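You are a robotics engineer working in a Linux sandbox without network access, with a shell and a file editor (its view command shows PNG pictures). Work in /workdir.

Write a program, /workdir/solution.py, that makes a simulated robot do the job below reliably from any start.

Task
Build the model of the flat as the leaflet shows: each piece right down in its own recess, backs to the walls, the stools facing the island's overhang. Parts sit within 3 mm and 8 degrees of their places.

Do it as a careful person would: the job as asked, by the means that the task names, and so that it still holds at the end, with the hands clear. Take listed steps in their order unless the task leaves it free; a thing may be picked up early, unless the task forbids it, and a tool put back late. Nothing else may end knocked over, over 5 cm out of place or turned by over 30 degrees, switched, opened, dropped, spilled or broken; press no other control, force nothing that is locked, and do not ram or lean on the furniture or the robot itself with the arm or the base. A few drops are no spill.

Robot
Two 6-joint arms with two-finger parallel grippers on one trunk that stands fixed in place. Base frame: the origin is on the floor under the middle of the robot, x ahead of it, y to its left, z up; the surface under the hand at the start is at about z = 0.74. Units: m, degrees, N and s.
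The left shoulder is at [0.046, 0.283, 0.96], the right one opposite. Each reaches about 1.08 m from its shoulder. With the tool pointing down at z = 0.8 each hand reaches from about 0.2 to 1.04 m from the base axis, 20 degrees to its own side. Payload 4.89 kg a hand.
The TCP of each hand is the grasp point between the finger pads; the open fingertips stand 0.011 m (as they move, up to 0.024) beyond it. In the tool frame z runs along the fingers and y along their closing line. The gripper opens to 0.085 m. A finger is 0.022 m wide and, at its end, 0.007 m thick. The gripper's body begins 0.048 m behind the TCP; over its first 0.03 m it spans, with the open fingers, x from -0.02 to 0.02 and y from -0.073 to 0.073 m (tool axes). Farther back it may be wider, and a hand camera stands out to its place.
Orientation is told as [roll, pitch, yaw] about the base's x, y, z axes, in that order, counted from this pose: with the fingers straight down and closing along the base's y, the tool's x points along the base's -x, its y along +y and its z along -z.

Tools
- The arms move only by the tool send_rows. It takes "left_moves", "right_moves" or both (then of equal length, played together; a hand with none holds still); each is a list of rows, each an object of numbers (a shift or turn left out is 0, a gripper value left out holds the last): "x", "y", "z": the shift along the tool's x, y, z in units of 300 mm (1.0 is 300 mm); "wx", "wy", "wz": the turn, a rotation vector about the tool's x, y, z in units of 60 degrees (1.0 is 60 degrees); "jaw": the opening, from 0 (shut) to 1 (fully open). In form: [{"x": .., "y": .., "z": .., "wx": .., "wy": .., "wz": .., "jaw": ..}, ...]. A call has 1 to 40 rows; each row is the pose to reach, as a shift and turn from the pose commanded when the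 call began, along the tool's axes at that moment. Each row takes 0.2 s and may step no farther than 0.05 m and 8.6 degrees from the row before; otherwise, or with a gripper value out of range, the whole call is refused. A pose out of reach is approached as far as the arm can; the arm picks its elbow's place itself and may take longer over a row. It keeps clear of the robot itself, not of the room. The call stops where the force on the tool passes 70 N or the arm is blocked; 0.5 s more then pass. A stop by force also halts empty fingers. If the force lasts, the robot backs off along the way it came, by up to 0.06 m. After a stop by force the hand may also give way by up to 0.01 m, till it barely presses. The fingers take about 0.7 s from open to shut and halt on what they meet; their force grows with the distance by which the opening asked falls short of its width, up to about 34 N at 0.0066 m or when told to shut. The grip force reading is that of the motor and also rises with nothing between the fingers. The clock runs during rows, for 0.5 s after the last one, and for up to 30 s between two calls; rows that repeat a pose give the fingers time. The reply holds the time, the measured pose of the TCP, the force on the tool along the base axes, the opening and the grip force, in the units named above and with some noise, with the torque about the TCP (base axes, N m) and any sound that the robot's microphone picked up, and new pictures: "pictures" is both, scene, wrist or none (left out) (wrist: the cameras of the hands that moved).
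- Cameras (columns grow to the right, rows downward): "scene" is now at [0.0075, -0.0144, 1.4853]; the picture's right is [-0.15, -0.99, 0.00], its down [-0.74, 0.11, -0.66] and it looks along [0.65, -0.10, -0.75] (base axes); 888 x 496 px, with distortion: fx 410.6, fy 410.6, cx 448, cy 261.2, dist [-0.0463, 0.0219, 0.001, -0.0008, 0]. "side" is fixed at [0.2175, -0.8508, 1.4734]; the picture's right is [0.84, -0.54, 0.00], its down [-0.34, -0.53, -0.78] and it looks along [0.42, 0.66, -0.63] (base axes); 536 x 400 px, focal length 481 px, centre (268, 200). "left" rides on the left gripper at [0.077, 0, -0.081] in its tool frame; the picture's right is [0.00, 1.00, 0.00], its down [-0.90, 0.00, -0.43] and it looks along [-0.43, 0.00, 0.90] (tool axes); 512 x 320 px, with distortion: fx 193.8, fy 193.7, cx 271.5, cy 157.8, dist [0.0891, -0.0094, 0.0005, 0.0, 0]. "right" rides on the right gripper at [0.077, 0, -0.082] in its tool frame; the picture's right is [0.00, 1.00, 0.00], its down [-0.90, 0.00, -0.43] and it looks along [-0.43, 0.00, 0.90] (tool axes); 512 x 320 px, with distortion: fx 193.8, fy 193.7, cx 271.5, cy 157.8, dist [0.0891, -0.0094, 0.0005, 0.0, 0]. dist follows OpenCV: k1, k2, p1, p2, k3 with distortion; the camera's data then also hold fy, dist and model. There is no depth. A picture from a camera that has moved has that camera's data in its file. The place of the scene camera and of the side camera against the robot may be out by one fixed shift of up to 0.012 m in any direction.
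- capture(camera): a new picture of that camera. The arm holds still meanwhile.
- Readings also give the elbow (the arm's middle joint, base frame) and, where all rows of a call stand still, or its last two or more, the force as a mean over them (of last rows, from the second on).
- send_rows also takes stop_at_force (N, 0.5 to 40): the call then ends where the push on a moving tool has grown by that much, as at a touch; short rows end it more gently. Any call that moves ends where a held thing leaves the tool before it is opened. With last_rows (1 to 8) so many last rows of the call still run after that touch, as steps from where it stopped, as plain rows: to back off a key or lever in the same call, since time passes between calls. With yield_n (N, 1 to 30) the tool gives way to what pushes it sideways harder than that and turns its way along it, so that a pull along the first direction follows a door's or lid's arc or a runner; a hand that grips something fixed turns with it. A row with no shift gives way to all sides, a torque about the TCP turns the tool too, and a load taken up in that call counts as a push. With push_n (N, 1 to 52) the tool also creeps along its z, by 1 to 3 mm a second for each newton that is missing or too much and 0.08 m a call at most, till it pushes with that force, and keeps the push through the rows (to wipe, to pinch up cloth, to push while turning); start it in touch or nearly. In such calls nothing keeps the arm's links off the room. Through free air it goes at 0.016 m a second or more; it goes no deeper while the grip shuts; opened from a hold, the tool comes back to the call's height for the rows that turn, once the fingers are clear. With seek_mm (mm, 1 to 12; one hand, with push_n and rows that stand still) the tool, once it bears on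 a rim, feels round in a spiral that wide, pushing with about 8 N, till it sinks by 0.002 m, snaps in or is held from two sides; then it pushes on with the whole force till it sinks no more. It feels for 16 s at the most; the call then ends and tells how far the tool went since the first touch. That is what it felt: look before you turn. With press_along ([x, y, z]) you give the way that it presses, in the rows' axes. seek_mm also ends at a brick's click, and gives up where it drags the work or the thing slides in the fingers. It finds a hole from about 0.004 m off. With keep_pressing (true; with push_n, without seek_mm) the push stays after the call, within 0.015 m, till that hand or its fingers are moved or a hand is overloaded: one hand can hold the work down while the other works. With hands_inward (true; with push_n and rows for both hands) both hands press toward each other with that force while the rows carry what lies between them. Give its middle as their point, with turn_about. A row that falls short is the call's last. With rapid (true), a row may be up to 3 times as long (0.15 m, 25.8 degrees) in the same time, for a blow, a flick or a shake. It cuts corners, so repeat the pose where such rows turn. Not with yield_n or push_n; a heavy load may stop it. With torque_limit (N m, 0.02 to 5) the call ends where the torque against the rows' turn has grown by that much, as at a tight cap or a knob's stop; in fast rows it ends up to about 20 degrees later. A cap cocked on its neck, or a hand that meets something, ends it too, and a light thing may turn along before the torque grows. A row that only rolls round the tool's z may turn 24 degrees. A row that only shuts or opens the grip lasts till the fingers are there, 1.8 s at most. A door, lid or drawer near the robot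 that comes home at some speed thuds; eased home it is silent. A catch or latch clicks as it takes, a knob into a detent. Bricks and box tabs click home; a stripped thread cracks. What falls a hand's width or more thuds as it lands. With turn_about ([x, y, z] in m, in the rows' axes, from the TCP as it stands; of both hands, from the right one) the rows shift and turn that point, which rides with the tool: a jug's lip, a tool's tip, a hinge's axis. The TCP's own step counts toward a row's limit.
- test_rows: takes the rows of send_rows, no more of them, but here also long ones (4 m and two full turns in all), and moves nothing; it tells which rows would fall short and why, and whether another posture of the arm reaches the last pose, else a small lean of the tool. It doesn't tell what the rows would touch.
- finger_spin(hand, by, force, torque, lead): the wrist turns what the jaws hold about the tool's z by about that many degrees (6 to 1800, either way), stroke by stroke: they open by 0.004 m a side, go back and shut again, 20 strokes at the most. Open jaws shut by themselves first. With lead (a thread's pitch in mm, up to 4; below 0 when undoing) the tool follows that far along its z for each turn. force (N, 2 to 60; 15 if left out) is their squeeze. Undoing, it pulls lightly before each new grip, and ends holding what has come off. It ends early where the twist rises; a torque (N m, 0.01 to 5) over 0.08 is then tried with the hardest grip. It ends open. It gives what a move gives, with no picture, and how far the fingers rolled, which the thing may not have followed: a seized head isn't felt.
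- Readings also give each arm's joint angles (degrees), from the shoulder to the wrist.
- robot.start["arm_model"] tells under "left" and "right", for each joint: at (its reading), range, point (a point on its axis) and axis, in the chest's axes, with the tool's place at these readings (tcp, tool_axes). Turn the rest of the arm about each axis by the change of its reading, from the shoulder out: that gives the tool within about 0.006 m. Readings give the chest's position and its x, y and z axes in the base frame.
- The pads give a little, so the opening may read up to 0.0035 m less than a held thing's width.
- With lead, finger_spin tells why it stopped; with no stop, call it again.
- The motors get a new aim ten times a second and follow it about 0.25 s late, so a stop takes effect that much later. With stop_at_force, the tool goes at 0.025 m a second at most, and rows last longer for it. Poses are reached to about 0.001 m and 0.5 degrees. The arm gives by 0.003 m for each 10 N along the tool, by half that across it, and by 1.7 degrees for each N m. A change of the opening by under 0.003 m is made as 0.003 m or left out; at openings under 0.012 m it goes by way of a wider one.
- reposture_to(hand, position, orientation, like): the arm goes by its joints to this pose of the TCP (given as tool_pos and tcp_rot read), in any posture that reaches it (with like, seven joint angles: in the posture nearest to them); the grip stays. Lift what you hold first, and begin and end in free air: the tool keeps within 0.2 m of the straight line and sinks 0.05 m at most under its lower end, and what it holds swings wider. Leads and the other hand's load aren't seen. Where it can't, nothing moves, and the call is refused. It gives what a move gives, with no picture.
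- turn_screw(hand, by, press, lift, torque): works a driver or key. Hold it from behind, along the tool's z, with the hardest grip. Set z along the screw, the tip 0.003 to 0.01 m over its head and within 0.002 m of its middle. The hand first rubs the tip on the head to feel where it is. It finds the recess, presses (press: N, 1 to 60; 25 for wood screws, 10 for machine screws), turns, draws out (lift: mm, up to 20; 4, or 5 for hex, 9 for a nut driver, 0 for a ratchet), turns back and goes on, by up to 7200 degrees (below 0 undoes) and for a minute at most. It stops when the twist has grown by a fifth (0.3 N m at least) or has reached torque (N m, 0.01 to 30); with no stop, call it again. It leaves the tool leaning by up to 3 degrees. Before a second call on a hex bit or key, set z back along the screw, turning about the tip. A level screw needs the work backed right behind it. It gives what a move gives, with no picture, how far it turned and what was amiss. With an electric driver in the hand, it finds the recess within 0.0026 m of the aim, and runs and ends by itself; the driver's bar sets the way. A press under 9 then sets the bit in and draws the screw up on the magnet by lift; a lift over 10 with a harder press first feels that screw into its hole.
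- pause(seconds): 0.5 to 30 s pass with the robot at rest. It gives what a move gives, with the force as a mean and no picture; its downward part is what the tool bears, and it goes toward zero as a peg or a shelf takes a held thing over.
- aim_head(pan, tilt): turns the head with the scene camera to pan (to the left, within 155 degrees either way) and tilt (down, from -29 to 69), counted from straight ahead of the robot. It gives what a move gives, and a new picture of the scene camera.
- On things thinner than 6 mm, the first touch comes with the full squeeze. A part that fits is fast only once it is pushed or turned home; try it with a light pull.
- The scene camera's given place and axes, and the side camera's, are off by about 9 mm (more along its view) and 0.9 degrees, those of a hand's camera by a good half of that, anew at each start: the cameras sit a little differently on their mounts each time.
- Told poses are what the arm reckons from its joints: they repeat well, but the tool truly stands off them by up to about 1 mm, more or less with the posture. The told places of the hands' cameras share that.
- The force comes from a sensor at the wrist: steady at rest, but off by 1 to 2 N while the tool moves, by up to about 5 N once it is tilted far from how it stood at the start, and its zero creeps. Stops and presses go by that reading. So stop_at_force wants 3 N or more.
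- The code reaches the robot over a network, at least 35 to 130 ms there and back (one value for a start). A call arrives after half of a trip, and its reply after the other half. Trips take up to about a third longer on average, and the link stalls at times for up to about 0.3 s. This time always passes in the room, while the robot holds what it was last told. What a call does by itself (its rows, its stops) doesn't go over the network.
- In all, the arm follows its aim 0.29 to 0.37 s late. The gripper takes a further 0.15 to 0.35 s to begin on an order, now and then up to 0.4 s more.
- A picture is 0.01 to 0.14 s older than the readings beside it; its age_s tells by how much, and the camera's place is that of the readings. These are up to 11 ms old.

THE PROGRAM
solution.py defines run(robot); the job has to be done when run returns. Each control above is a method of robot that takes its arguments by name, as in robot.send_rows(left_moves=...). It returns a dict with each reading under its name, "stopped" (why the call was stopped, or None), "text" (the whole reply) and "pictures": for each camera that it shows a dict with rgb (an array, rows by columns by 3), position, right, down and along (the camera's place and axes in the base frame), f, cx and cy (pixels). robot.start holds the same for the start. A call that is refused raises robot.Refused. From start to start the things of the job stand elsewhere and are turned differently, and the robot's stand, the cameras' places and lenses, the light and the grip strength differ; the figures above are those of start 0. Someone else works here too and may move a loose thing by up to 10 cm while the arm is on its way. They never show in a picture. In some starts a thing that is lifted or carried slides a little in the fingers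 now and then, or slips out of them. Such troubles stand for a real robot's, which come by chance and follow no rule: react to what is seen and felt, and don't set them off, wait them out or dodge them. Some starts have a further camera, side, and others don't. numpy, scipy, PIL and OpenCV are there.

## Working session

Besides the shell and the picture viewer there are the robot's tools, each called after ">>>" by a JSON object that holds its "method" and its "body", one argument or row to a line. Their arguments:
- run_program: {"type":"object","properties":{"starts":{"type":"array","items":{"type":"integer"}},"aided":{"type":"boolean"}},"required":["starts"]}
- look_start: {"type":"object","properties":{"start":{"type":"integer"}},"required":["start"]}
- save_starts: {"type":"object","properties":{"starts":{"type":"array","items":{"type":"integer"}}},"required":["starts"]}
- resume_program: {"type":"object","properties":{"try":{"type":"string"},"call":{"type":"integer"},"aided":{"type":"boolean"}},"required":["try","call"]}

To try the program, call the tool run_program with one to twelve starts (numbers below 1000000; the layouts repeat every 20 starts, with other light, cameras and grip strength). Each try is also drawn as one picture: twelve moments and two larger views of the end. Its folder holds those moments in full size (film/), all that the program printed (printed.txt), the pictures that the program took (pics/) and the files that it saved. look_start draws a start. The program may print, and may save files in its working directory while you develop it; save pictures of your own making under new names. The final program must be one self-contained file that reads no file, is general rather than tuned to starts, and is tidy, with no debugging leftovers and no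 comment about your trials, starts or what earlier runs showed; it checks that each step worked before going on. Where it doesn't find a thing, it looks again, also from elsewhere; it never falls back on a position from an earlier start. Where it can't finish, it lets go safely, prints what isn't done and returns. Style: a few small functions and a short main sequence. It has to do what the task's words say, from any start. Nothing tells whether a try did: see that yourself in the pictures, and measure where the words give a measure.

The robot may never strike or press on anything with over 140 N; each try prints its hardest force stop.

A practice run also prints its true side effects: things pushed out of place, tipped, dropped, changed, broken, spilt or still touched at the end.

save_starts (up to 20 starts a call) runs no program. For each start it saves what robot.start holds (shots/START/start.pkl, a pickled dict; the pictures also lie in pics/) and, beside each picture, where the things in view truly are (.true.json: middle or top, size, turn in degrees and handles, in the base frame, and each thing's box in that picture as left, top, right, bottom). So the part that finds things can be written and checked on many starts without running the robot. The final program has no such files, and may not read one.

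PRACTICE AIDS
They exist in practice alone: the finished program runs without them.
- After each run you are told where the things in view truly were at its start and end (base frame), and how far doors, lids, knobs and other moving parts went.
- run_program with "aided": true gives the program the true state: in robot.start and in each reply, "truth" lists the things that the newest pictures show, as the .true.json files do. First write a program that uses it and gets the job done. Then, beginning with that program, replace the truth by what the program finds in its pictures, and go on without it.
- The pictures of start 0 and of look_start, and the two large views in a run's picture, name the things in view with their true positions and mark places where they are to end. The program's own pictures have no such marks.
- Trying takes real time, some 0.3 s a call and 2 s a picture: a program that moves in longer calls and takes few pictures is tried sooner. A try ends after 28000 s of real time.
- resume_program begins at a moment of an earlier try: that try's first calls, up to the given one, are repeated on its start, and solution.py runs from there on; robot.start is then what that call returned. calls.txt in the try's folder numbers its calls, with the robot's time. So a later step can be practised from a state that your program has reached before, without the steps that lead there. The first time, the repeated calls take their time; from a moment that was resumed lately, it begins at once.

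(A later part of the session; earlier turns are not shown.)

```bash
cd /workdir; cat src/c_a_vision.py src/c_z_search.py
```

```text
# ---------------------------------------------------------------- measuring in pictures

PADS = frame(z=-12)


class View:
    """A picture with its camera. The mount corrects the camera's told place; covers are bodies that ride with it."""

    def __init__(self, picture, mount=np.eye(4)):
        self.rgb = picture["rgb"].astype(np.float32)
        self.told = np.eye(4)
        self.told[:3, :3] = Rotation.from_matrix(np.array([picture[k] for k in ("right", "down", "along")]).T).as_matrix()
        self.told[:3, 3] = 1000 * np.array(picture["position"])
        self.pose, self.hand, self.covers = self.told @ mount, None, []
        self.focal = np.array([picture["f"], picture.get("fy", picture["f"])])
        self.centre = np.array([picture["cx"], picture["cy"]])
        self.dist = np.array(picture.get("dist", np.zeros(5)), float)
        shade = cv2.GaussianBlur(np.log(self.rgb + 25), (0, 0), 0.6)
        self.slopes = [cv2.Sobel(shade, -1, *order, scale=1 / 8) for order in ((1, 0), (0, 1))]

    def pixels(self, points):
        """Projects points given in the camera's frame."""
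        k1, k2, p1, p2, k3 = self.dist
        depth = np.maximum(points[..., 2], 1e-3)
        x, y = points[..., 0] / depth, points[..., 1] / depth
        r = np.minimum(x * x + y * y, 4.0)
        g = 1 + r * (k1 + r * (k2 + r * k3))
        bent = np.stack([x * g + 2 * p1 * x * y + p2 * (r + 2 * x * x), y * g + p1 * (r + 2 * y * y) + 2 * p2 * x * y], -1)
        return bent * self.focal + self.centre

    def shows(self, points, others=()):
        """Tells which points lie in the picture and behind none of the other bodies."""
        uv = self.pixels(carry(inv(self.pose), points))
        seen = ((uv >= 3) & (uv <= np.array(self.rgb.shape[1::-1]) - 4)).all(1)
        for shape, pose in [*self.covers, *others]:
            if seen.any():
                seen[seen] = ~shape.hides(carry(inv(pose), points[seen]), (inv(pose) @ self.pose)[:3, 3], 1.0)
        return seen

    def edges(self, shape, pose, others=()):
        """The shape's edge samples that show: their points, pixels, stretches in pixels, and which are creases."""
        local = inv(self.pose) @ pose
        at, along, crease = shape.outline(inv(local)[:3, 3])
        seen = self.shows(carry(pose, at), others)
        uv = self.pixels(carry(local, at[seen]))
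        return at[seen], uv, self.pixels(carry(local, (at + along)[seen])) - uv, crease[seen]


def sample(image, uv, method=cv2.INTER_LINEAR):
    uv = uv.astype(np.float32)
    return cv2.remap(image, uv[..., 0], uv[..., 1], method, borderMode=cv2.BORDER_REPLICATE)


def match_edges(view, shape, pose, reach, others=()):
    """Finds for each edge sample the picture's edge within reach: points, pixels found, normals and weights."""
    at, uv, run, crease = view.edges(shape, pose, others)
    if not len(at):
        return at, uv, run, np.zeros(0), np.zeros(0)
    tangent = unit(run)
    normal = tangent[:, ::-1] * [-1, 1]
    steps = np.arange(-reach - 1, reach + 1.01, 0.25)
    profile = sum(sample(view.rgb, (uv + shift * tangent)[:, None] + steps[:, None] * normal[:, None], cv2.INTER_CUBIC) for shift in (-0.8, 0, 0.8)) / 3
    slope = norm(profile[:, 6:] - profile[:, :-6], axis=2)
    before, here, after, steps = slope[:, :-2], slope[:, 1:-1], slope[:, 2:], steps[4:-4]
    merit = np.where((here >= before) & (here > after), here * np.exp(-0.5 * (steps / reach) ** 2), 0)
    pick = np.arange(len(at)), merit.argmax(1)
    a, b, c = before[pick], here[pick], after[pick]
    offset = steps[pick[1]] + 0.125 * (a - c) / np.minimum(a - 2 * b + c, -1e-6)
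    length = np.minimum(norm(run, axis=1) / 2, 1) * np.where(crease, 0.4, 1)
    return at, uv + np.clip(offset, -reach, reach)[:, None] * normal, normal, length * (merit[pick] > 0) * np.clip((b - 8) / 30, 0, 1), length


def settle(views, matches, placings, x, spread, tolerance):
    """Robust Gauss-Newton steps on x, where placings(x) gives the body's pose in each camera. Returns x and the share of edges that agree."""
    def misses(x):
        return np.concatenate([((view.pixels(carry(local, m[0])) - m[1]) * m[2]).sum(1) for view, m, local in zip(views, matches, placings(x))])
    weight, length = (np.concatenate([m[i] for m in matches]) for i in (3, 4))
    for _ in range(3):
        miss = misses(x)
        slope = np.array([(misses(x + d) - miss) / 0.01 for d in 0.01 * np.eye(len(x))]).T
        w = weight / (1 + (miss / tolerance) ** 2)
        x = x - np.linalg.solve(slope.T @ (w[:, None] * slope) + np.diag(1 / np.square(spread)), slope.T @ (w * miss) + x / np.square(spread))
    return x, length[(np.abs(misses(x)) < 0.7) & (weight > 0)].sum() / (length.sum() + 3)


def fit(views, shape, pose, spread, reaches=(3, 2, 1.25, 1.25), others=()):
    """Draws a pose onto the pictures' edges. Spread tells how loose each of its six coordinates is."""
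    x = np.zeros(6)
    for reach in reaches:
        matches = [match_edges(view, shape, pose @ frame(*x), reach, others) for view in views]
        x, agree = settle(views, matches, lambda x: [inv(view.pose) @ pose @ frame(*x) for view in views], x, spread, reach / 3)
    return pose @ frame(*x), agree


def edge_strength(view, uv, tangent):
    """How clearly the picture has an edge along the tangent at these pixels, from 0 to 1."""
    du, dv = (sample(slope, uv) for slope in view.slopes)
    edge = np.maximum(norm(dv * tangent[:, :1] - du * tangent[:, 1:], axis=2) - norm(du * tangent[:, :1] + dv * tangent[:, 1:], axis=2), 0)
    return edge / (edge + 0.04)


def best_slide(view, points, score, moves):
    """Of these moves between the finger pads, the one after which the points' pixels score best; small moves are preferred."""
    uv = view.pixels(carry(inv(view.pose) @ view.hand @ PADS @ frame(*moves.T), points))
    merit = score(uv) - np.abs(moves) @ [0.02, 0, 0.005, 0, 0.005, 0.002]
    return moves[merit.argmax()], merit.max()


class Tracing:
    """A held piece's edges just as the picture taken at the grasp shows them, in the frame of the finger pads."""

    def __init__(self, view, shape, held):
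        local = inv(view.pose) @ view.hand @ held
        at, found, normal, weight, length = match_edges(view, shape, view.hand @ held, 1.5)
        clear = weight > 0.3 * length
        at, found, normal, weight = carry(local, at[clear]), found[clear], normal[clear], weight[clear]
        scale = at[:, 2:] / view.focal[0] * [1, 1, 0]
        at += np.insert(found - view.pixels(at), 2, 0, 1) * scale
        self.tangent, self.weight, back = normal[:, ::-1] * [1, -1], weight, inv(view.hand @ PADS) @ view.pose
        self.at, self.along = carry(back, at), (2 * weight[:, None] * np.insert(self.tangent, 2, 0, 1) * scale) @ back[:3, :3].T

    def outline(self, eye):
        return self.at, self.along, np.zeros(len(self.at), bool)


def fit_held(grasp, view, piece, held, others):
    """Measures furniture that may have slid and swung between the fingers since the grasp. A table, held by its round top, may also have spun."""
    tracing, pads = Tracing(grasp, piece.shape, held), view.hand @ PADS
    weight = tracing.weight * view.shows(carry(pads, tracing.at), others)

    def score(uv):
        return edge_strength(view, uv, tracing.tangent) @ weight / (weight.sum() + 1)

    spin = 3 if is_table(piece.kind) else 0.3
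    unmoved = fit([view], tracing, pads, [0.01, 0.3, 0.01, 0.01, 0.01, 0.3], (1.25,), others)[1]
    move = best_slide(view, tracing.at, score, grid(span(-2, 2, 1), [0], span(-16, 3, 0.5), [0], span(-14, 14, 1), [0]))[0]
    if is_table(piece.kind):
        move = best_slide(view, tracing.at, score, move + grid([0], [0], span(-1, 1, 0.5), [0], span(-8, 8, 1), span(-40, 40, 2)))[0]
    pose, agree = fit([view], tracing, pads @ frame(*move), [0.2, 0.3, 1, 0.05, 1, spin], (1.5, 1.25), others)
    note("   unmoved", round(unmoved, 2), round(agree, 2), coords(inv(pads) @ pose))
    return (inv(view.hand) @ pose @ inv(PADS) @ held, agree) if agree > unmoved + 0.1 else (held, unmoved)


def wall_end(shape, held):
    """Points on the end of a held wall that faces the camera: three on the cap, three on the foot, and some between."""
    end = shape.low[0] * np.sign(held[0, 0])
    return np.array([[x, y, z] for x, z in ((end - np.sign(end), 80), (end, 0)) for y in (-1.5, 0, 1.5)] + [[end, 0, z] for z in range(8, 66, 6)])


def fit_held_wall(view, shape, held, lifted=True):
    """Measures a wall, which the camera sees edge-on, by the end of its grey cap and, once lifted, by its foot against the dark slot."""
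    def score(uv):
        rise = sample(view.rgb, uv[:, :6] - [0, 0.75], cv2.INTER_CUBIC) - sample(view.rgb, uv[:, :6] + [0, 0.75], cv2.INTER_CUBIC)
        cap, foot = (np.sqrt(np.maximum(step.mean(1).max(1), 0) / 60) for step in (rise[:, :3], -rise[:, 3:]))
        uneven = np.ptp(sample(view.rgb, uv[:, 6:]), axis=1).max(1)
        return (cap + foot) / 2 - np.maximum(uneven - 20, 0) / 120 if lifted else cap

    moves = grid([0], [0], span(-16, 4, 0.25), [0], span(-12, 12, 0.125), [0]) if lifted else grid(span(-6, 6, 0.1), *[[0]] * 5)
    move, merit = best_slide(view, carry(inv(PADS) @ held, wall_end(shape, held)), score, moves)
    pose = view.hand @ PADS @ frame(*move) @ inv(PADS) @ held
    return inv(view.hand) @ fit([view], shape, pose, [0.01, 0.5, 0.01, 0.2, 0.003, 0.3], (1.25, 1.25))[0], merit


# ---------------------------------------------------------------- finding things by their colours

FAR = 2000.0


def likeness(rgb):
    """How much each pixel looks like each of COLOURS, from 0 to 1."""
    red, green, blue = np.moveaxis(np.log(cv2.GaussianBlur(rgb, (0, 0), 0.6) + 8), 2, 0)
    tone = np.dstack([red - green, blue - green, (red + green + blue) / 3])
    table = (tone[..., 0] < -0.04) & (tone[..., 1] < 0.02) & (tone[..., 0] + tone[..., 1] < -0.18)
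    if table.sum() < 200:
        raise Trouble("the table does not show")
    palette = np.float32(list(COLOURS.values()))
    a, b, shade = (tone[..., i, None] - np.median(tone[table, i]) - palette[:, i] for i in range(3))
    misfit = np.square(a / palette[:, 3]) + np.square(b / palette[:, 4]) + np.square(np.maximum(shade / 0.2, -shade / palette[:, 5]))
    return 1 / (1 + np.square(misfit / 6))


class Backdrop:
    """A picture without distortion, and how far the table and the known bodies explain its colours."""

    def __init__(self, view, bodies=()):
        size = view.rgb.shape[:2]
        self.pose, self.lens = view.pose, np.r_[np.c_[np.diag(view.focal), view.centre + 0.5], [[0, 0, 1]]]
        self.rays = np.dstack([(np.indices(size)[::-1].transpose(1, 2, 0) - view.centre) / view.focal, np.ones(size)])
        uv = view.pixels(self.rays)
        self.likeness = likeness(sample(view.rgb, uv))
        self.explained = self.likeness[..., 0].copy()
        table = cv2.erode(np.uint8(cv2.blur(self.explained, (3, 3)) > 0.6), np.ones((5, 5)))
        if not table.any():
            raise Trouble("the table does not show")
        self.rim = cv2.convexHull(cv2.findNonZero(table))[:, 0]
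        cv2.fillConvexPoly(table, self.rim, 1)
        self.inside = np.pad(((uv > 0) & (uv < np.array(size[::-1]) - 1)).all(2)[1:-1, 1:-1], 1)
        self.depth = np.float32(FAR * self.inside * cv2.dilate(table, np.ones((5, 5))))
        for shape, pose in [*view.covers, *bodies]:
            self.add(shape, pose)

    def draw(self, shape, pose, margin=0.15):
        """The pixels at which a body would show, its depth there, and how much they look like it."""
        back = inv(pose) @ self.pose
        corners = carry(inv(back), grid(*zip(shape.low - margin, shape.high + margin))) @ self.lens.T
        uv = corners[:, :2] / np.maximum(corners[:, 2:], 1)
        (left, top), (right, bottom) = np.clip([uv.min(0), uv.max(0) + 2], 0, self.depth.shape[::-1]).astype(int)
        v, u = grid(range(top, bottom), range(left, right)).astype(int).T
        entries = FAR * shape.entries(back[:3, 3], carry(back, FAR * self.rays[v, u]), margin)
        colour = np.array([list(COLOURS).index(part[0]) for part in shape.parts])[entries.argmin(1)]
        front = self.inside[v, u] & (entries.min(1) < np.where(self.depth[v, u] > 0, self.depth[v, u], FAR))
        return (v[front], u[front]), entries.min(1)[front], self.likeness[v, u, colour][front]

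    def add(self, shape, pose):
        """Draws a body in. The leaflet's drawings could pass for anything, so it is blanked out together with a margin."""
        pixels, depth, like = self.draw(shape, pose, 14 if shape is LEAFLET else 0.15)
        self.depth[pixels], self.explained[pixels] = 1 if shape is LEAFLET else depth, like

    def floor_points(self, rays, height):
        rays, eye = rays @ self.pose[:3, :3].T, self.pose[:3, 3]
        rays = rays[rays[:, 2] < -0.3]
        return eye + rays * (height - eye[2]) / rays[:, 2:]

    def gain(self, shape, poses, stride):
        """For each pose, how many more pixels the shape explains there, and how many it covers."""
        at, colour, shown = (values[..., ::stride] for values in shape.skin)
        local, (rows, columns) = inv(self.pose) @ poses, self.depth.shape
        x, y, z = np.float32(self.lens @ local[:, :3]).transpose(1, 0, 2) @ at
        z = np.maximum(z, 20)
        pixel = np.clip(y / z, 0, rows - 1).astype(np.int32) * columns + np.clip(x / z, 0, columns - 1).astype(np.int32)
        area = shown[((inv(local)[:, :3, 3] - shape.middle) @ DIRECTIONS.T).argmax(1)] * (z - 2 < self.depth.take(pixel)) / z ** 2
        gain = area * (self.likeness.take(pixel * len(COLOURS) + colour) - self.explained.take(pixel))
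        return np.array([gain.sum(1), area.sum(1)]) * stride * self.lens[0, 0] ** 2

    def spots(self, shape, height, step):
        """Grid cells at this height that lie behind unexplained pixels of the shape's colours."""
        like = self.likeness[..., np.unique(shape.skin[1])].max(2) - self.explained
        rays = self.rays[cv2.erode(np.uint8((like > 0.4) & (self.depth > 160)), np.ones((2, 2))) > 0]
        return np.unique(np.rint(self.floor_points(rays, height)[:, :2] / step), axis=0)


def gains(backdrops, shape, poses, stride=1):
    return np.hstack([sum(backdrop.gain(shape, part, stride) for backdrop in backdrops) for part in np.array_split(poses, 1 + len(poses) // (100 * stride))])


def nudged(shape, poses, moves):
    """The poses after shifts and turns about the shape's middle, along the base frame's axes."""
    middle = frame(*carry(poses, shape.middle).T)
    return middle @ frame(*moves.T) @ inv(middle) @ poses


def climb(backdrops, shape, poses, spread, keep=16, rounds=8):
    """Improves the most promising poses by ever smaller random steps. Returns the best, its gain and the gain's share of its area."""
    if len(poses) > 200:
        poses = poses[np.argsort(-gains(backdrops, shape, poses, 7)[0])[:200]]
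    merit = gains(backdrops, shape, poses)[0]
    for scale, count in zip(np.geomspace(1, 0.12, rounds), np.geomspace(keep, 2, rounds)):
        trials = np.repeat(poses[np.argsort(-merit)[:round(count)]], 24, 0)
        trials = nudged(shape, trials, RANDOM.normal(size=(len(trials), 6)) * spread * scale * (np.arange(len(trials))[:, None] % 24 > 0))
        gain, area = gains(backdrops, shape, trials)
        best = gain.reshape(-1, 24).argmax(1) + np.arange(0, len(trials), 24)
        poses, merit = trials[best], gain[best]
    return trials[gain.argmax()], gain.max(), gain.max() / (area[gain.argmax()] + 10)


def scatter(backdrops, shape, stance, count):
    """Poses as in the stance, turned every way, at the places where the pictures show something of the shape's colours."""
    step, middle = 3 + norm(shape.high[:2] - shape.low[:2]) / 18, carry(stance, shape.middle)
    cells, votes = np.unique(np.vstack([backdrop.spots(shape, middle[2], step) for backdrop in backdrops]), axis=0, return_counts=True)
    x, y = np.repeat(step * cells[np.argsort(-votes * RANDOM.uniform(size=len(votes)))[:count]] if len(cells) else np.zeros((1, 2)), 10, 0).T
    return frame(x, y, 0, 0, 0, 36 * (np.arange(len(x)) + RANDOM.uniform(size=len(x)))) @ frame(*-middle[:2]) @ stance, step


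def seek(backdrops, shape, stance=frame(z=TABLE_Z)):
    """Searches the pictures for a shape that stands as in the stance."""
    poses, step = scatter(backdrops, shape, stance, 700)
    pose = climb(backdrops, shape, poses, [step, step, 0, 0, 0, 10])[0]
    return climb(backdrops, shape, nudged(shape, pose, grid([0], [0], [0], [0], [0], [0, 90, 180, 270])), [step / 2, step / 2, 0, 0, 0, 5], 4)


def fit_mount(views, base):
    """Finds the error of a hand camera's mount together with the base's pose."""
    def placings(x):
        return [inv(view.told @ frame(*x[:6])) @ base @ frame(*x[6:]) for view in views]

    matches, x = [], np.zeros(12)
    for view in views:
        pose = climb([Backdrop(view)], BOARD, base @ frame(*grid(span(-40, 40, 8), span(-40, 40, 8), [-8, 0, 8], [0], [0], [-3, 0, 3]).T), [4, 4, 4, 0.5, 0.5, 1], rounds=12)[0]
        matches.append(match_edges(view, BASE, fit([view], BASE, pose, [3, 3, 3, 1, 1, 1])[0], 1.25))
    for tolerance in (30, 5, 1, 0.6, 0.4, 0.4):
        x, agree = settle(views, matches, placings, x, [8, 8, 8, 1, 1, 1, 20, 20, 1, 0.01, 0.01, 3], tolerance)
        if tolerance <= 1:
            for view in views:
                view.pose = view.told @ frame(*x[:6])
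            matches = [match_edges(view, BASE, base @ frame(*x[6:]), 1.5) for view in views]
    return frame(*x[:6]), base @ frame(*x[6:]), agree


def identify(backdrops, sought):
    """Finds things that stand on the table, given as {name: shape}, the clearest first. Returns {name: pose} for those that show."""
    guesses, found = {name: seek(backdrops, shape) for name, shape in sought.items()}, {}
    while guesses:
        name = max(guesses, key=lambda name: guesses[name][1] * guesses[name][2])
        shape, (pose, gain, share) = sought[name], guesses.pop(name)
        note("   found", getattr(name, "kind", "rack"), coords(pose)[[0, 1, 5]].round(), round(gain), round(share, 2))
        if gain < 40 or share < 0.35:
            continue
        found[name] = pose
        for backdrop in backdrops:
            backdrop.add(shape, pose)
        for other, (pose, gain, _) in guesses.items():
            if gains(backdrops, sought[other], pose[None])[0, 0] < 0.9 * gain:
                guesses[other] = seek(backdrops, sought[other])
    return found


def resting(shape, attitude, height=TABLE_Z):
    """The attitude, raised or lowered so that the shape's lowest corner is at this height."""
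    return frame(z=height - carry(attitude, shape.corners)[:, 2].min()) @ attitude


def levelled(shape, pose):
    """The nearest pose in which the shape lies flat on the table, the base or the floor of a recess or slot."""
    axis = pose[:3, np.abs(pose[2, :3]).argmax()]
    turn = Rotation.from_rotvec(unit(np.cross(axis, [0, 0, axis[2]])) * np.arccos(min(1, abs(axis[2]))))
    pose = nudged(shape, pose, np.r_[0, 0, 0, turn.as_euler("xyz", degrees=True)])
    options = [resting(shape, pose, height) for height in (TABLE_Z, RACKED_Z, BASE_Z - RECESS_DEPTH, BASE_Z)]
    return min(options, key=lambda option: abs(option[2, 3] - pose[2, 3]))


@dataclass
class Sighting:
    pose: np.ndarray
    gain: float
    match: float
    agree: float
    area: float

    def likely(self):
        return self.match > 0.45 and self.agree > 0.3

    def clear(self):
        return self.match > 0.68 and self.agree > 0.6


class Inspection:
    """Close pictures of one piece among the other bodies."""

    def __init__(self, views, shape, others):
        self.views, self.shape, self.others = views, shape, others
        self.backdrops = [Backdrop(view, others) for view in views]

    def judge(self, pose, spread, reaches=(2, 1.25, 1.25)):
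        """Fits the pose to the edges, and tells how well colours and edges bear it out."""
        pose, agree = fit(self.views, self.shape, pose, spread, reaches, self.others)
        drawn = [(backdrop, *backdrop.draw(self.shape, pose)) for backdrop in self.backdrops]
        like, before = np.hstack([np.array([like, backdrop.explained[pixels]])[:, backdrop.depth[pixels] > 0] for backdrop, pixels, _, like in drawn])
        return Sighting(pose, (like - before).sum(), like.sum() / (len(like) + 20), agree, len(like))

    def flat(self, pose):
        up = np.abs(pose[2, :3])
        pose = climb(self.backdrops, self.shape, pose[None], [4, 4, 0, 0, 0, 6], 2)[0]
        return self.judge(pose, np.r_[0.1 + 2 * (1 - up), 0.02 + 3 * up])

    def free(self, pose):
        """Fits all six coordinates. A piece that comes out nearly level and just off a surface is set onto it."""
        seen = self.judge(climb(self.backdrops, self.shape, pose[None], [3, 3, 3, 6, 6, 6], 3, 12)[0], [2, 2, 2, 3, 3, 3])
        level = levelled(self.shape, seen.pose)
        lift = carry(seen.pose - level, self.shape.corners)[:, 2]
        return self.flat(level) if np.ptp(lift) < 3 and abs(lift.mean()) < 6 else seen

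    def best(self, sightings, bonus=0.0):
        """The sighting that the pictures bear out best; the first has the bonus."""
        area = max(s.area for s in sightings) + 20
        merits = [s.gain / area + 0.4 * s.agree + bonus * (s is sightings[0]) for s in sightings]
        note("      best", *(f"{m:.2f}({s.match:.2f},{s.agree:.2f})" for m, s in zip(merits, sightings)))
        return sightings[int(np.argmax(merits))]

    def near(self, pose):
        """The best sighting close to the expected pose, or to that pose turned round."""
        turns = grid([0], [0], [0], [0], [0], range(0, 360, 90 if self.shape.high[0] < 20 else 180))
        flat = self.best([self.flat(turned) for turned in nudged(self.shape, levelled(self.shape, pose), turns)], 0.02)
        return self.best([flat, self.free(flat.pose), self.free(pose)], 0.08)

    def anywhere(self):
        """Searches the whole pictures for the piece in any attitude."""
        found = []
        for roll, pitch in [(roll, 0) for roll in range(0, 360, 45)] + [(0, 90), (0, -90)]:
            poses = np.vstack([scatter(self.backdrops, self.shape, resting(self.shape, frame(roll=roll, pitch=pitch), z), 250)[0] for z in (TABLE_Z, BASE_Z)])
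            pose = climb(self.backdrops, self.shape, poses, [6, 6, 4, 8, 8, 10], 8)[0]
            found += [self.best([self.flat(levelled(self.shape, pose)), self.free(pose)], 0.08)]
        return self.best(found)
```

```bash
cd /workdir; cat src/f_main.py src/y_spy.py src/z_dev.py src/z_drop.py; cat dev/nt dev/go dev/ld.py dev/fake.py; ls runs; ls runs/016_start3 runs/016_start0
```

```text
def run(robot):
    scene = Scene(robot)
    try:
        scene.overview()
        for arm in scene.arms:
            scene.calibrate(arm)
        scene.survey()
        for piece in scene.pieces:
            build(scene, piece)
    except Trouble as trouble:
        print("Stopped:", trouble)
    for arm in scene.arms:
        with suppress(Trouble):
            if scene.base is not None:
                scene.park(arm)
    missing = [piece.kind for piece in scene.pieces if not piece.placed]
    print("Not in place: " + ", ".join(missing) if missing else "All pieces sit in their recesses.")


import pickle, time, traceback, warnings
warnings.simplefilter('ignore')
np.set_printoptions(suppress=True, linewidth=220, precision=1)
LOG, LAST, NOTES, EVENTS = [], {}, [], []
def note(*a):
    line = f"{LAST.get('time',0):6.1f} " + ' '.join(map(str, a)); NOTES.append(line)
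_calibrate, MOUNTS = Scene.calibrate, ({}, {}, {})
def calibrate(self, arm):
    _calibrate(self, arm)
    for table, value in zip(MOUNTS, (arm.mount, self.base, arm.camera)): table[arm.side] = value
    pickle.dump(MOUNTS, open('mounts.pkl', 'wb'))
Scene.calibrate = calibrate
def true_kind(name): return name.replace('model ', '').replace(' model', '')
def note_truth(piece, pose, inspection, expected):
    names = {id(s): k for k, s in [*SHAPES.items(), ('board', BOARD), ('leaflet', LEAFLET), *zip(('rack0', 'rack1'), RACKS)]}
    EVENTS.append(dict(kind=piece.kind, pose=pose, expected=expected, placed=piece.placed, pics=[len(LOG) - 2, len(LOG) - 1], others=[(names[id(s)], p) for s, p in inspection.others]))
    T = [t for e in LOG[-2:] for t in e['truth'] or [] if true_kind(t['name']) == piece.kind]
    if T:
        c = carry(pose, piece.shape.middle); t = min(T, key=lambda t: norm(np.array(t['centre']) * 1000 - c)); EVENTS[-1]['truth'] = t
        note('   truth', c - np.array(t['centre']) * 1000, 'yaw', round(wrap(coords(pose)[5] - t['yaw'])), 'tilt', round(tilt(pose)), t.get('tilt', 0))
class Spy:
    def __init__(s, robot): s.r = robot; s.start = robot.start; s.Refused = robot.Refused; LAST.update(robot.start)
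    def __getattr__(s, name):
        def call(**k):
            r = getattr(s.r, name)(**k)
            if name in ('capture', 'aim_head'):
                cam = k.get('camera', 'scene')
                LOG.append(dict(cam=cam, pic=r['pictures'][cam], truth=r.get('truth'), state={q: v for q, v in LAST.items() if q not in ('pictures', 'truth', 'arm_model', 'text')}))
                NOTES.append(f'        pic {len(LOG) - 1}')
            if name not in ('capture', 'test_rows'):
                LAST.update(r)
                side = 'left' if 'left_moves' in k else 'right'
                if r['stopped']: note('      stop', r['stopped'][:170], r[side + '_ft_force'])
            return r
        return call
def spied(main):
    def run(robot):
        t = time.process_time()
        try: main(Spy(robot))
        except Exception:
            NOTES.append(traceback.format_exc()); print(traceback.format_exc()[-700:])
        finally:
            print('cpu', round(time.process_time() - t), 'pics', len(LOG), 'troubles', sum('TROUBLE' in n for n in NOTES))
            pickle.dump(LOG, open('log.pkl', 'wb')); pickle.dump(EVENTS, open('events.pkl', 'wb')); open('notes.txt', 'w').write('\n'.join(NOTES) + '\n')
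    return run
run = spied(run)
DEV = np.random.default_rng()
_travel, _insert, _build, PLAN = Scene.travel, insert, build, {}
def travel(self, arm, target, width=None, hold=2):
    if arm.piece and PLAN.pop('drop', 0):
        poses = plan_route(arm, target, Ground(self.bodies(arm.piece), 8), self.rim, arm.width); k = int(DEV.integers(1, len(poses)))
        arm.follow(poses[:k]); wall = is_wall(arm.piece.kind); rest = poses[k:k + 4] or [arm.pose]
        if DEV.random() < 0.6:
            lean = frame(roll=DEV.choice([-9, 9])) if wall else frame(roll=DEV.choice([-50, 50, 35, -35])) if DEV.random() < 0.6 or SIZE[arm.piece.kind][0] > 40 else frame(pitch=DEV.choice([-55, 55]))
            arm.move(frame(z=3 if wall else 28) @ arm.pose @ lean, hold=0); rest = [arm.pose] * 4
        note('DROP', arm.piece.kind, coords(arm.pose @ arm.held)); w = arm.width
        arm.let_fall(); arm.send(rest, w + 25)
        raise Trouble('dropped')
    _travel(self, arm, target, width, hold)
Scene.travel = travel
def insert(arm, recess):
    if PLAN.pop('miss', 0):
        wall = is_wall(arm.piece.kind); off = [frame(x=DEV.choice([-3, 3])), frame(y=DEV.choice([-2.5, 2.5])), frame(yaw=DEV.choice([-1, 1]) * 250 / SIZE[arm.piece.kind][0])][DEV.integers(3)]
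        note('MISS', arm.piece.kind, coords(off))
        arm.send(arm.path(arm.pose, recess @ off @ frame(z=6) @ inv(arm.held), 5) + [recess @ off @ frame(z=z) @ inv(arm.held) for z in (4, 2, 1, 0, -1, -2, -3, -4)], stop_at_force=3)
        return True
    return _insert(arm, recess)
def build(scene, piece):
    r = DEV.random(); PLAN.clear(); PLAN.update(drop=r < 0.55, miss=r > 0.75); _build(scene, piece)
    note('RESULT', piece.kind, piece.placed)
run = spied(run)
#!/bin/bash
# notes of a run between two times, compact
awk -v a=${2:-0} -v b=${3:-99999} '/^ *pic/{p=$2; next} ($1+0>=a && $1+0<=b && $2!="best"){gsub(/the force on the tool changed by as much as was asked.*as far along as[^[]*/,"force "); gsub(/ +/," "); print "p" p, substr($0,1,150)}' /workdir/runs/$1/notes.txt
#!/bin/bash
# runs a script from stdin with the dev helpers loaded
cd /workdir; (echo "import sys; sys.path.insert(0,'/workdir/dev')"; echo "from ld import *"; cat) > /tmp/go_$$.py; python /tmp/go_$$.py "$@"; rm /tmp/go_$$.py
import sys; sys.path.insert(0,'/workdir/dev')
from vis import *
import pickle,re,time,os,solution
NAMED={**SHAPES,'board':BOARD,'leaflet':LEAFLET,**dict(zip(('rack0','rack1'),RACKS))}
def load(run):
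    d=f'/workdir/runs/{run}/'
    L=pickle.load(open(d+'log.pkl','rb')); E=pickle.load(open(d+'events.pkl','rb'))
    if os.path.exists(d+'mounts.pkl'): M,B,C=pickle.load(open(d+'mounts.pkl','rb'))
    else:
        M={};C={};B={};pic=0
        for l in open(d+'notes.txt'):
            w=l.split()
            if w[0]=='pic': pic=int(w[1])
            a=[np.array(x.split(),float) for x in re.findall(r'\[(.*?)\]',l)] if w[1] in('mount','align') else None
            if w[1]=='mount': M[w[2]],B[w[2]],_=fit_mount([View(L[i]['pic']) for i in range(pic-3,pic+1)],frame(*a[1]))
            if w[1]=='align': C[w[2]]=frame(*a[0])
        pickle.dump((M,B,C),open(d+'mounts.pkl','wb'))
    def view(i):
        e=L[i]; sd=e['cam']; v=View(e['pic'],M.get(sd,np.eye(4)))
        if sd in C:
            v.hand=v.told@inv(C[sd]); v.covers=[(Shape(hand_parts(e['state'][sd+'_gripper_width']*1000),50),v.hand)]
        return v
    for e in E: e['others']=[(NAMED[n],p) for n,p in e['others']]
    return L,view,E,B
def crop(v,point,items,half=(45,70),s=4,gamma=0.7):
    im=overlay(v,items,s,None,gamma,flip=False); u,w=v.pixels(carry(inv(v.pose),np.array(point,float)))
    im=np.pad(im,((half[0]*s*4,)*2,(half[1]*s*4,)*2,(0,0))); u=int(np.clip(u,0,511)*s)+half[1]*s*4; w=int(np.clip(w,0,319)*s)+half[0]*s*4
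    return np.ascontiguousarray(im[w-half[0]*s:w+half[0]*s,u-half[1]*s:u+half[1]*s][::-1,::-1])
solution.note=lambda *a:None
from ld import *
import solution, tr
class Fake:
    class Refused(Exception): pass
    def __init__(s, n):
        s.start=geo.start(n); s.state=dict(s.start); s.rows=0; s.scene=None
    def send_rows(s, **k):
        side='left' if 'left_moves' in k else 'right'; rows=k[side+'_moves']; arm=s.scene.arms[side=='right']
        assert 1<=len(rows)<=40
        P=frame(*1000*np.array(s.state[side+'_tool_pos']),*s.state[side+'_tcp_rot']); prev=np.eye(4)
        for r in rows:
            T=np.eye(4); T[:3,3]=FLIP*300*np.array([r['x'],r['y'],r['z']]); T[:3,:3]=Rotation.from_rotvec(FLIP*60*np.array([r['wx'],r['wy'],r['wz']]),degrees=True).as_matrix()
            d=inv(prev)@T; prev=T
            if norm(d[:3,3])>50 or np.degrees(Rotation.from_matrix(d[:3,:3]).magnitude())>8.6: raise s.Refused(f'step {norm(d[:3,3]):.0f} {np.degrees(Rotation.from_matrix(d[:3,:3]).magnitude()):.1f}')
            o=arm.overreach(P@T)
            if o>8: s.over.append((side,round(float(o)),coords(P@T).round()))
        s.rows+=len(rows); c=coords(P@T); s.state[side+'_tool_pos']=c[:3]/1000; s.state[side+'_tcp_rot']=c[3:]
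        if 'jaw' in rows[-1]: s.state[side+'_gripper_width']=rows[-1]['jaw']*0.085 or s.want/1000
        return dict(s.state,stopped=None)
def scene_for(n, upto):
    r=Fake(n); sc=Scene(r); r.scene=sc; r.over=[]; T=tr.things(n); D={}
    for k,x,y,z,yaw in T: D.setdefault(k,[]).append(frame(x,y,z,0,0,yaw))
    sc.base=D['base'][0]; sc.leaflet=sc.base@frame(0,125,-22,62)
    sc.rim=carry(sc.base,np.array([[-650,-310,-22],[650,-310,-22],[650,300,-22],[-650,300,-22.]]))
    R=list(RACKS)
    if 'cream' in D: sc.racks.append((R[0],D['cream'][0]@frame(y=25,z=-12)))
    if 'window' in D: sc.racks.append((R[1],D['window'][0]@frame(z=-12)))
    for i,p in enumerate(sc.pieces):
        k=p.kind.split()[0]; p.pose=D[k].pop() if D.get(k) else None
        if i<upto: p.placed=True; p.pose=sc.seat(p)
    return r,sc
_g=solution.grasp
def grasp(arm,piece,held,width): arm.robot.want=width; _g(arm,piece,held,width)
solution.grasp=grasp
002_start13
003_start0
004_start0
005_start0
006_start13
007_start17
008_start3
009_start0
010_start0
011_start0
012_start0
013_start0
013_start5
014_start1
014_start2
014_start4
014_start5
014_start6
014_start7
014_start8
014_start9
015_start1
015_start4
016_start0
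016_start10
016_start11
016_start2
016_start3
016_start5
016_start6
016_start7
runs/016_start0:
calls.txt
events.pkl
film
film.png
log.pkl
mounts.pkl
notes.txt
pics
printed.txt
solution.py

runs/016_start3:
calls.txt
film
film.png
mounts.pkl
pics
printed.txt
solution.py
```

```bash
cd /workdir; tail -5 runs/016_start3/calls.txt; cat runs/016_start3/printed.txt; tail -5 runs/016_start5/calls.txt; cat runs/016_start5/printed.txt; ls runs/016_start3/pics | tail -3; for r in 0 2 6 7 10 11; do echo == $r; grep -E "TROUBLE|RESULT|DROP|MISS" runs/016_start$r/notes.txt | sed -E 's/ +/ /g' | awk '{k=$2" "$3" "$4" "$5" "$6" "$7" "$8; if(k==p){c++} else {if(c)printf "(x%d)",c+1; printf "\n%s",substr($0,1,70); c=0}; p=k}' | grep -v "RESULT.*True$" | grep -v dropped | cut -c1-90; done | head -150
```

```text
119 240.6 s capture
120 245.2 s send_rows
121 245.2 s capture
122 249.6 s send_rows
123 249.7 s capture
75 161.2 s capture
76 166.2 s send_rows
77 166.3 s capture
78 170.7 s send_rows
79 170.8 s capture
148_right.png
150_right.json
150_right.png
== 0

 139.0 MISS fridge unit [0. 2.5 0. 0. 0. 0. ]
 184.9 DROP hob unit [ 544.8 -245.4 874.9 -49.8 0.2 -141.8]
 220.5 TROUBLE hob unit: the left arm fell short(x13)
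 261.7 RESULT hob unit False
 262.9 TROUBLE island: the left arm fell short(x14)
 278.8 RESULT island False
 280.0 TROUBLE stool: the left arm fell short(x14)
 295.7 RESULT stool False
 296.9 TROUBLE stool: the left arm fell short(x14)
 312.7 RESULT stool False
 345.6 DROP sofa [549.6 25.4 814.6 50. -0. 87.4]
 519.6 TROUBLE tv unit: the right arm fell short
 643.9 DROP small table [475.9 71.9 763.6 90. 0.2 9.3]
 684.2 TROUBLE small table: the fingers did not shut on it
 815.1 DROP large table [577.5 -69.1 835.9 -35. -0.4 -94.4]
 882.8 TROUBLE large table: no hand gets near enough to see it(x13)
1568.3 RESULT large table False
1605.6 DROP panelled wall [773.9 108.7 778. -0.4 -0. -3.7]
1791.2 MISS marble wall [ 0. -2.5 0. 0. 0. 0. ]
1954.9 MISS window wall [0. 0. 0. 0. 0. 1.6]
2009.7 MISS balcony wall [ 0. -2.5 0. 0. 0. 0. ]
2277.2 MISS cream wall [0. 2.5 0. 0. 0. 0. ]
== 2

 138.8 DROP fridge unit [ 558.5 -312.2 774.3 0.4 -0.4 80.8]
 274.5 DROP island [ 697.1 -232.6 816.7 0.1 -50. -45.4]
 359.5 DROP stool [ 453.6 -23.9 788. 0.1 35.3 -117.3]
 502.8 MISS stool [ 0. -2.5 0. 0. 0. 0. ]
 713.8 DROP sofa [455.2 4.1 751.9 0. -0.2 39.2]
 884.6 MISS small table [0. 2.5 0. 0. 0. 0. ]
 920.0 TROUBLE small table: the fingers did not shut on it
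1040.2 DROP large table [ 612.5 8.4 841.5 49.8 -1. -107.2]
1221.6 DROP panelled wall [786.5 201.2 778.5 -0. -0.1 -70.9]
1307.8 DROP marble wall [ 628.8 -415.3 800.8 -8.7 -0.1 -81.6]
1529.8 DROP blue wall [ 669.4 -110.9 797.5 0.1 -0.2 -12.7]
1658.7 TROUBLE window wall: no grip on it is free
1699.4 DROP window wall [ 659.3 -531.2 781.9 -5.1 2. -70.5]
2019.2 TROUBLE brown wall: the fingers did not shut on it(x11)
2262.9 TROUBLE brown wall: it is no longer where it was
2285.6 TROUBLE brown wall: the fingers did not shut on it(x2)
2308.3 RESULT brown wall False
2346.4 MISS cream wall [0. 2.5 0. 0. 0. 0. ]
== 6

 143.3 DROP fridge unit [ 556.5 -355.9 773.8 0.2 0.1 72.1]
 242.3 DROP hob unit [ 682. -310.5 773.4 0.1 0.1 -152.6]
 327.6 MISS island [3. 0. 0. 0. 0. 0.]
 410.0 DROP stool [550. -82.7 772.6 0.2 0.3 -47.8]
 602.0 RESULT stool True(x2)
 688.5 DROP sofa [526.3 125.6 786.2 -34.9 -0.3 107.6]
 784.9 DROP tv unit [ 571.6 310.6 786.7 35.2 0.2 -144.1]
 879.4 DROP small table [631.8 -72.1 808.4 -35. -0.7 -82.6]
1055.8 DROP large table [542.1 -0.8 786.3 0.2 -0.4 -83.1]
1157.5 MISS panelled wall [0. 2.5 0. 0. 0. 0. ]
1217.0 MISS marble wall [ 0. -2.5 0. 0. 0. 0. ]
1242.2 TROUBLE marble wall: no grip on it is free(x3)
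1366.6 TROUBLE marble wall: no hand gets near enough to see it(x10)
1817.3 RESULT marble wall False
1862.3 TROUBLE blue wall: the fingers did not shut on it
1954.6 MISS blue wall [ 0. -2.5 0. 0. 0. 0. ]
2144.6 TROUBLE blue wall: the fingers did not shut on it(x3)
2249.0 TROUBLE blue wall: the right arm fell short
2260.9 TROUBLE blue wall: no grip on it is free(x4)
2368.8 TROUBLE blue wall: the right arm fell short
2380.5 TROUBLE blue wall: no grip on it is free(x2)
2401.4 RESULT blue wall False
2450.7 MISS window wall [-3. 0. 0. 0. 0. 0.]
2566.6 MISS balcony wall [0. 2.5 0. 0. 0. 0. ]
2601.6 TROUBLE balcony wall: the fingers did not shut on it(x2)
2818.0 DROP brown wall [ 707.7 -385. 778.5 0.4 -0.1 -44.1]
2841.2 TROUBLE brown wall: no grip on it is free(x13)
3001.0 RESULT brown wall False
3045.3 DROP cream wall [569.9 48.7 787. -0. 0.3 93. ]
== 7

 137.2 DROP fridge unit [ 438.3 -479.1 751.7 -0.2 -0.1 70.3]
 221.2 MISS hob unit [3. 0. 0. 0. 0. 0.]
 310.0 DROP island [ 512.3 -122.8 811.2 35.2 0.3 -45.7]
 394.9 DROP stool [ 347. -83.3 752.4 0. 0.1 -107.3]
 442.7 TROUBLE stool: the right arm fell short
 526.6 MISS stool [ 0. 0. 0. 0. 0. -13.9]
 609.3 DROP sofa [349.6 20.6 752.2 -0.1 -0.3 171.8]
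 686.4 DROP tv unit [417. 207.9 752.4 0.1 -0.1 -36.1]
 771.3 MISS small table [ 0. -2.5 0. 0. 0. 0. ]
 810.4 DROP large table [403.7 27.7 824.3 -35. -0.2 -91.4]
 893.2 DROP panelled wall [670.8 215.7 783.5 9.8 0. -97.8]
1138.5 DROP blue wall [511.9 40. 803. -8.6 -0. -93. ]
1186.7 TROUBLE blue wall: the right arm fell short
1346.5 TROUBLE window wall: the right arm was stopped: stopped in row (x8)
2272.7 DROP brown wall [ 593.5 -460.7 777.9 -0.2 0.2 -59.2]
2377.8 DROP cream wall [422.2 50.2 778. -0.2 -0.1 88.1]
== 10

 150.2 MISS fridge unit [3. 0. 0. 0. 0. 0.]
 414.7 MISS stool [3. 0. 0. 0. 0. 0.]
 546.6 DROP sofa [483.1 142. 752.3 -0.1 0.3 26.8]
 639.6 MISS tv unit [0. 2.5 0. 0. 0. 0. ]
 681.3 DROP small table [658.4 -62.5 773.3 0.2 -0.1 -95.7]
 766.5 MISS large table [0. 2.5 0. 0. 0. 0. ]
 908.1 DROP panelled wall [841.7 81.9 782.7 9.8 0.1 -87.8]
1023.1 TROUBLE panelled wall: it is no longer where it was
1088.4 TROUBLE panelled wall: it does not go into its recess
1121.4 TROUBLE panelled wall: it is no longer where it was(x2)
1197.8 TROUBLE panelled wall: it does not go into its recess
1234.3 TROUBLE panelled wall: it is no longer where it was(x2)
1503.7 MISS marble wall [ 0. 0. 0. 0. 0. -2.6]
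1550.2 DROP blue wall [ 741. -219.6 830.5 -0.1 -0.1 -92.9]
1748.9 DROP window wall [ 680.9 -492.8 779. 0. 0. 110.6]
1799.8 TROUBLE window wall: the fingers did not shut on it
1995.5 TROUBLE balcony wall: the fingers did not shut on it
2003.9 TROUBLE balcony wall: no grip on it is free(x13)
2210.6 RESULT balcony wall False
2359.4 MISS cream wall [-3. 0. 0. 0. 0. 0.]
== 11

 138.0 DROP fridge unit [ 591.4 -464.2 824.6 -49.9 0.2 66.1]
 224.8 DROP hob unit [ 425.9 -478.4 796.7 -49.9 0. -172.3]
 253.7 TROUBLE hob unit: it is no longer where it was
 342.4 DROP island [ 531.2 -401.1 873.7 -50.1 0.1 -43.3]
 473.7 MISS stool [ 0. 0. 0. 0. 0. 13.9]
 514.7 DROP stool [ 606.9 -336.5 791.5 0.3 -0. 7. ]
 597.8 DROP sofa [ 499.5 -171.9 773.3 -0.1 -0.1 74.8]
 687.1 DROP tv unit [ 592.6 -120.2 773.7 -0.5 0.1 0.6]
 858.1 DROP panelled wall [709.2 58.8 778.9 0.9 0.2 -90.4]
 993.2 DROP blue wall [572.8 -78.8 778.1 0. -0. 36. ]
1145.0 DROP window wall [ 613.5 -513.5 831.9 -0.4 -0.2 -171.2]
1335.2 DROP balcony wall [676.3 32.3 782.3 -9.8 0. 66.3]
1526.9 DROP brown wall [ 563.9 -576.2 778.7 0.5 0. 154.2]
1614.7 TROUBLE cream wall: the right arm was stopped: stopped in row 1
1697.7 MISS cream wall [0. 2.5 0. 0. 0. 0. ]
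```

```bash
cd /workdir; ls runs/016_start3/pics | tail -6;  ls runs/016_start5/pics | tail -6; cat runs/016_start5/pics/$(ls runs/016_start5/pics | grep json | tail -1); cat dev/vis.py | head -60; free -m; nproc
```

```text
146_right.json
146_right.png
148_right.json
148_right.png
150_right.json
150_right.png
094_right.json
094_right.png
097_right.json
097_right.png
099_right.json
099_right.png
{"position": [0.6575, -0.445, 0.956], "right": [-0.0001, -1.0, -0.0035], "down": [-0.7712, -0.0021, 0.6365], "along": [-0.6365, 0.0028, -0.7712], "f": 193.8, "cx": 271.5, "cy": 157.8, "fy": 193.7, "dist": [0.0891, -0.0094, 0.0005, 0.0, 0], "model": "radial", "age_s": 0.021}import sys; sys.path.insert(0,'/workdir'); sys.path.insert(0,'/workdir/dev')
from solution import *
import geo
def overlay(v,items,s=3,crop=None,gamma=0.7,flip=True):
    im=cv2.resize(v.rgb,None,fx=s,fy=s,interpolation=cv2.INTER_CUBIC).clip(0,255)
    im=((im/255)**gamma*255).astype('uint8')
    for shape,pose,others,col in items:
        for p in v.edges(shape,pose,others)[1]:
            q=((p+0.5)*s-0.5).round().astype(int);cv2.circle(im,tuple(q),1 if s>2 else 0,col,-1)
    if flip: im=im[::-1,::-1]
    if crop: im=im[int(crop[0]*s):int(crop[1]*s),int(crop[2]*s):int(crop[3]*s)]
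    return np.ascontiguousarray(im)
               total        used        free      shared  buff/cache   available
Mem:            3984         356        3627          13         229        3627
Swap:              0           0           0
2
```

```bash
cd /workdir; dev/nt 016_start0 175 232; dev/nt 016_start0 490 540; dev/nt 016_start0 800 940
```

```text
p33  177.7 shut 24.1 [-0.3 0.3 0.2]
p34  177.7 gripped [ 0. 0.4 -44.6 0. -0. -179.9] [ 0.5 0.4 -0.1] 0.93
p34  184.9 DROP hob unit [ 544.8 -245.4 874.9 -49.8 0.2 -141.8]
p34  186.9 TROUBLE hob unit: dropped
p36  194.5 base [ 664.9 -150.6 -87.4] 0.95
p36  194.5 locate hob unit [ 424.6 -288.2 783.2 180. -0. 17.3] m0.81 a0.70 g0.80
p36  194.5 truth [-0.4 0.9 0.6] yaw 0 tilt 180 180
p36  194.5 seat [388.2 76.7 29.7]
p38  205.5 locate hob unit [ 424.1 -288.6 783.2 -180. 0. 17. ] m0.81 a0.88 g0.78
p38  205.5 truth [-0.9 0.5 0.5] yaw 0 tilt 180 180
p38  205.5 seat [388.8 76. 29.7]
p38  205.5 hand over left 4.7 4.7 24.3 [ 431.5 -286.2 793. 0. -40.2 17. ] [560. 31.4 842.1 0. 49.9 90. ] [560. -14.6 864.9 0. 49.9 -90. ]
p38  220.5 TROUBLE hob unit: the left arm fell short
p58  498.3 locate tv unit [466. 140.2 740. 0. 0. -79.1] m0.84 a0.94 g0.78
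p58  498.3 truth [-1. 0.2 0.5] yaw 0 tilt 0 0
p58  498.3 seat [241.1 260.1 13.5]
p58  498.3 grip tv unit right [ -0. -0. -36.7 0. 0. -180. ] 30.0
p59  505.1 track [-0.8 -0.3 -0. 0. -0. -0. ] m0.92 a0.95
p59  511.5 shut 16.0 [-0.4 -0.1 -0.2]
p60  511.5 gripped [ -0.3 0.3 -36.4 0. 0. 179.8] [-0.5 0.3 -0. ] 0.91
p60  519.6 TROUBLE tv unit: the right arm fell short
p60  532.2 stop stopped in row 14 (right hand): force [-0.3, -0.5, 0.5]
p60  532.2 set down [492.8 226.3 740.2 0.1 0.1 -96.1]
p91  802.8 track [ 0.3 -0.5 -0. 0. 0. 0.1] m0.90 a0.88
p91  808.4 shut 29.6 [-0.2 0.1 -0.1]
p92  808.4 gripped [ 0. 0.4 -35.6 0. 0. 179. ] [ 0. 0.4 -0. ] 0.84
p92  815.1 DROP large table [577.5 -69.1 835.9 -35. -0.4 -94.4]
p92  817.2 TROUBLE large table: dropped
p94  825.8 base [ 664.4 -150.7 -87.4] 0.99
p94  825.8 locate large table [668. 266.6 781.7 -48.6 5.1 134.6] m0.57 a0.54 g0.19
p94  825.8 truth [262.8 318.6 774.9] yaw -143 tilt 49 90
p94  825.8 seat [356. 54.9 40.7]
p96  836.2 locate large table [513.7 435.2 801.4 116.5 -21.3 -9.4] m0.94 a0.16 g0.92
p96  836.2 truth [115.9 481.8 781.2] yaw 73 tilt 115 90
p109  882.8 base [ 664.5 -150.7 -87.4] 0.77
p109  882.8 found rack [ 725. 228. -109.] 47618 0.76
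p109  882.8 found rack [ 752. -534. -68.] 32921 0.66
p109  882.8 found island [ 502. -190. -88.] 4542 0.77
p109  882.8 found stool [ 493. -109. 81.] 770 0.65
p109  882.8 found stool [434. 32. 138.] 752 0.69
p109  882.8 found hob unit [ 426. -286. 13.] 1230 0.25
p109  882.8 found large table [966. 44. 77.] 301 0.5
p109  882.8 TROUBLE large table: no hand gets near enough to see it
p122  940.0 base [ 664.6 -150.8 -87.3] 0.79
p122  940.0 found rack [ 726. 228. -109.] 48153 0.77
p122  940.0 found rack [ 752. -534. -67.] 32976 0.66
p122  940.0 found island [ 502. -190. -87.] 4530 0.78
p122  940.0 found stool [434. 32. 139.] 765 0.7
p122  940.0 found stool [ 493. -109. 67.] 729 0.65
p122  940.0 found hob unit [ 425. -287. 13.] 1200 0.25
p122  940.0 found large table [964. 44. -9.] 305 0.52
p122  940.0 TROUBLE large table: no hand gets near enough to see it
```

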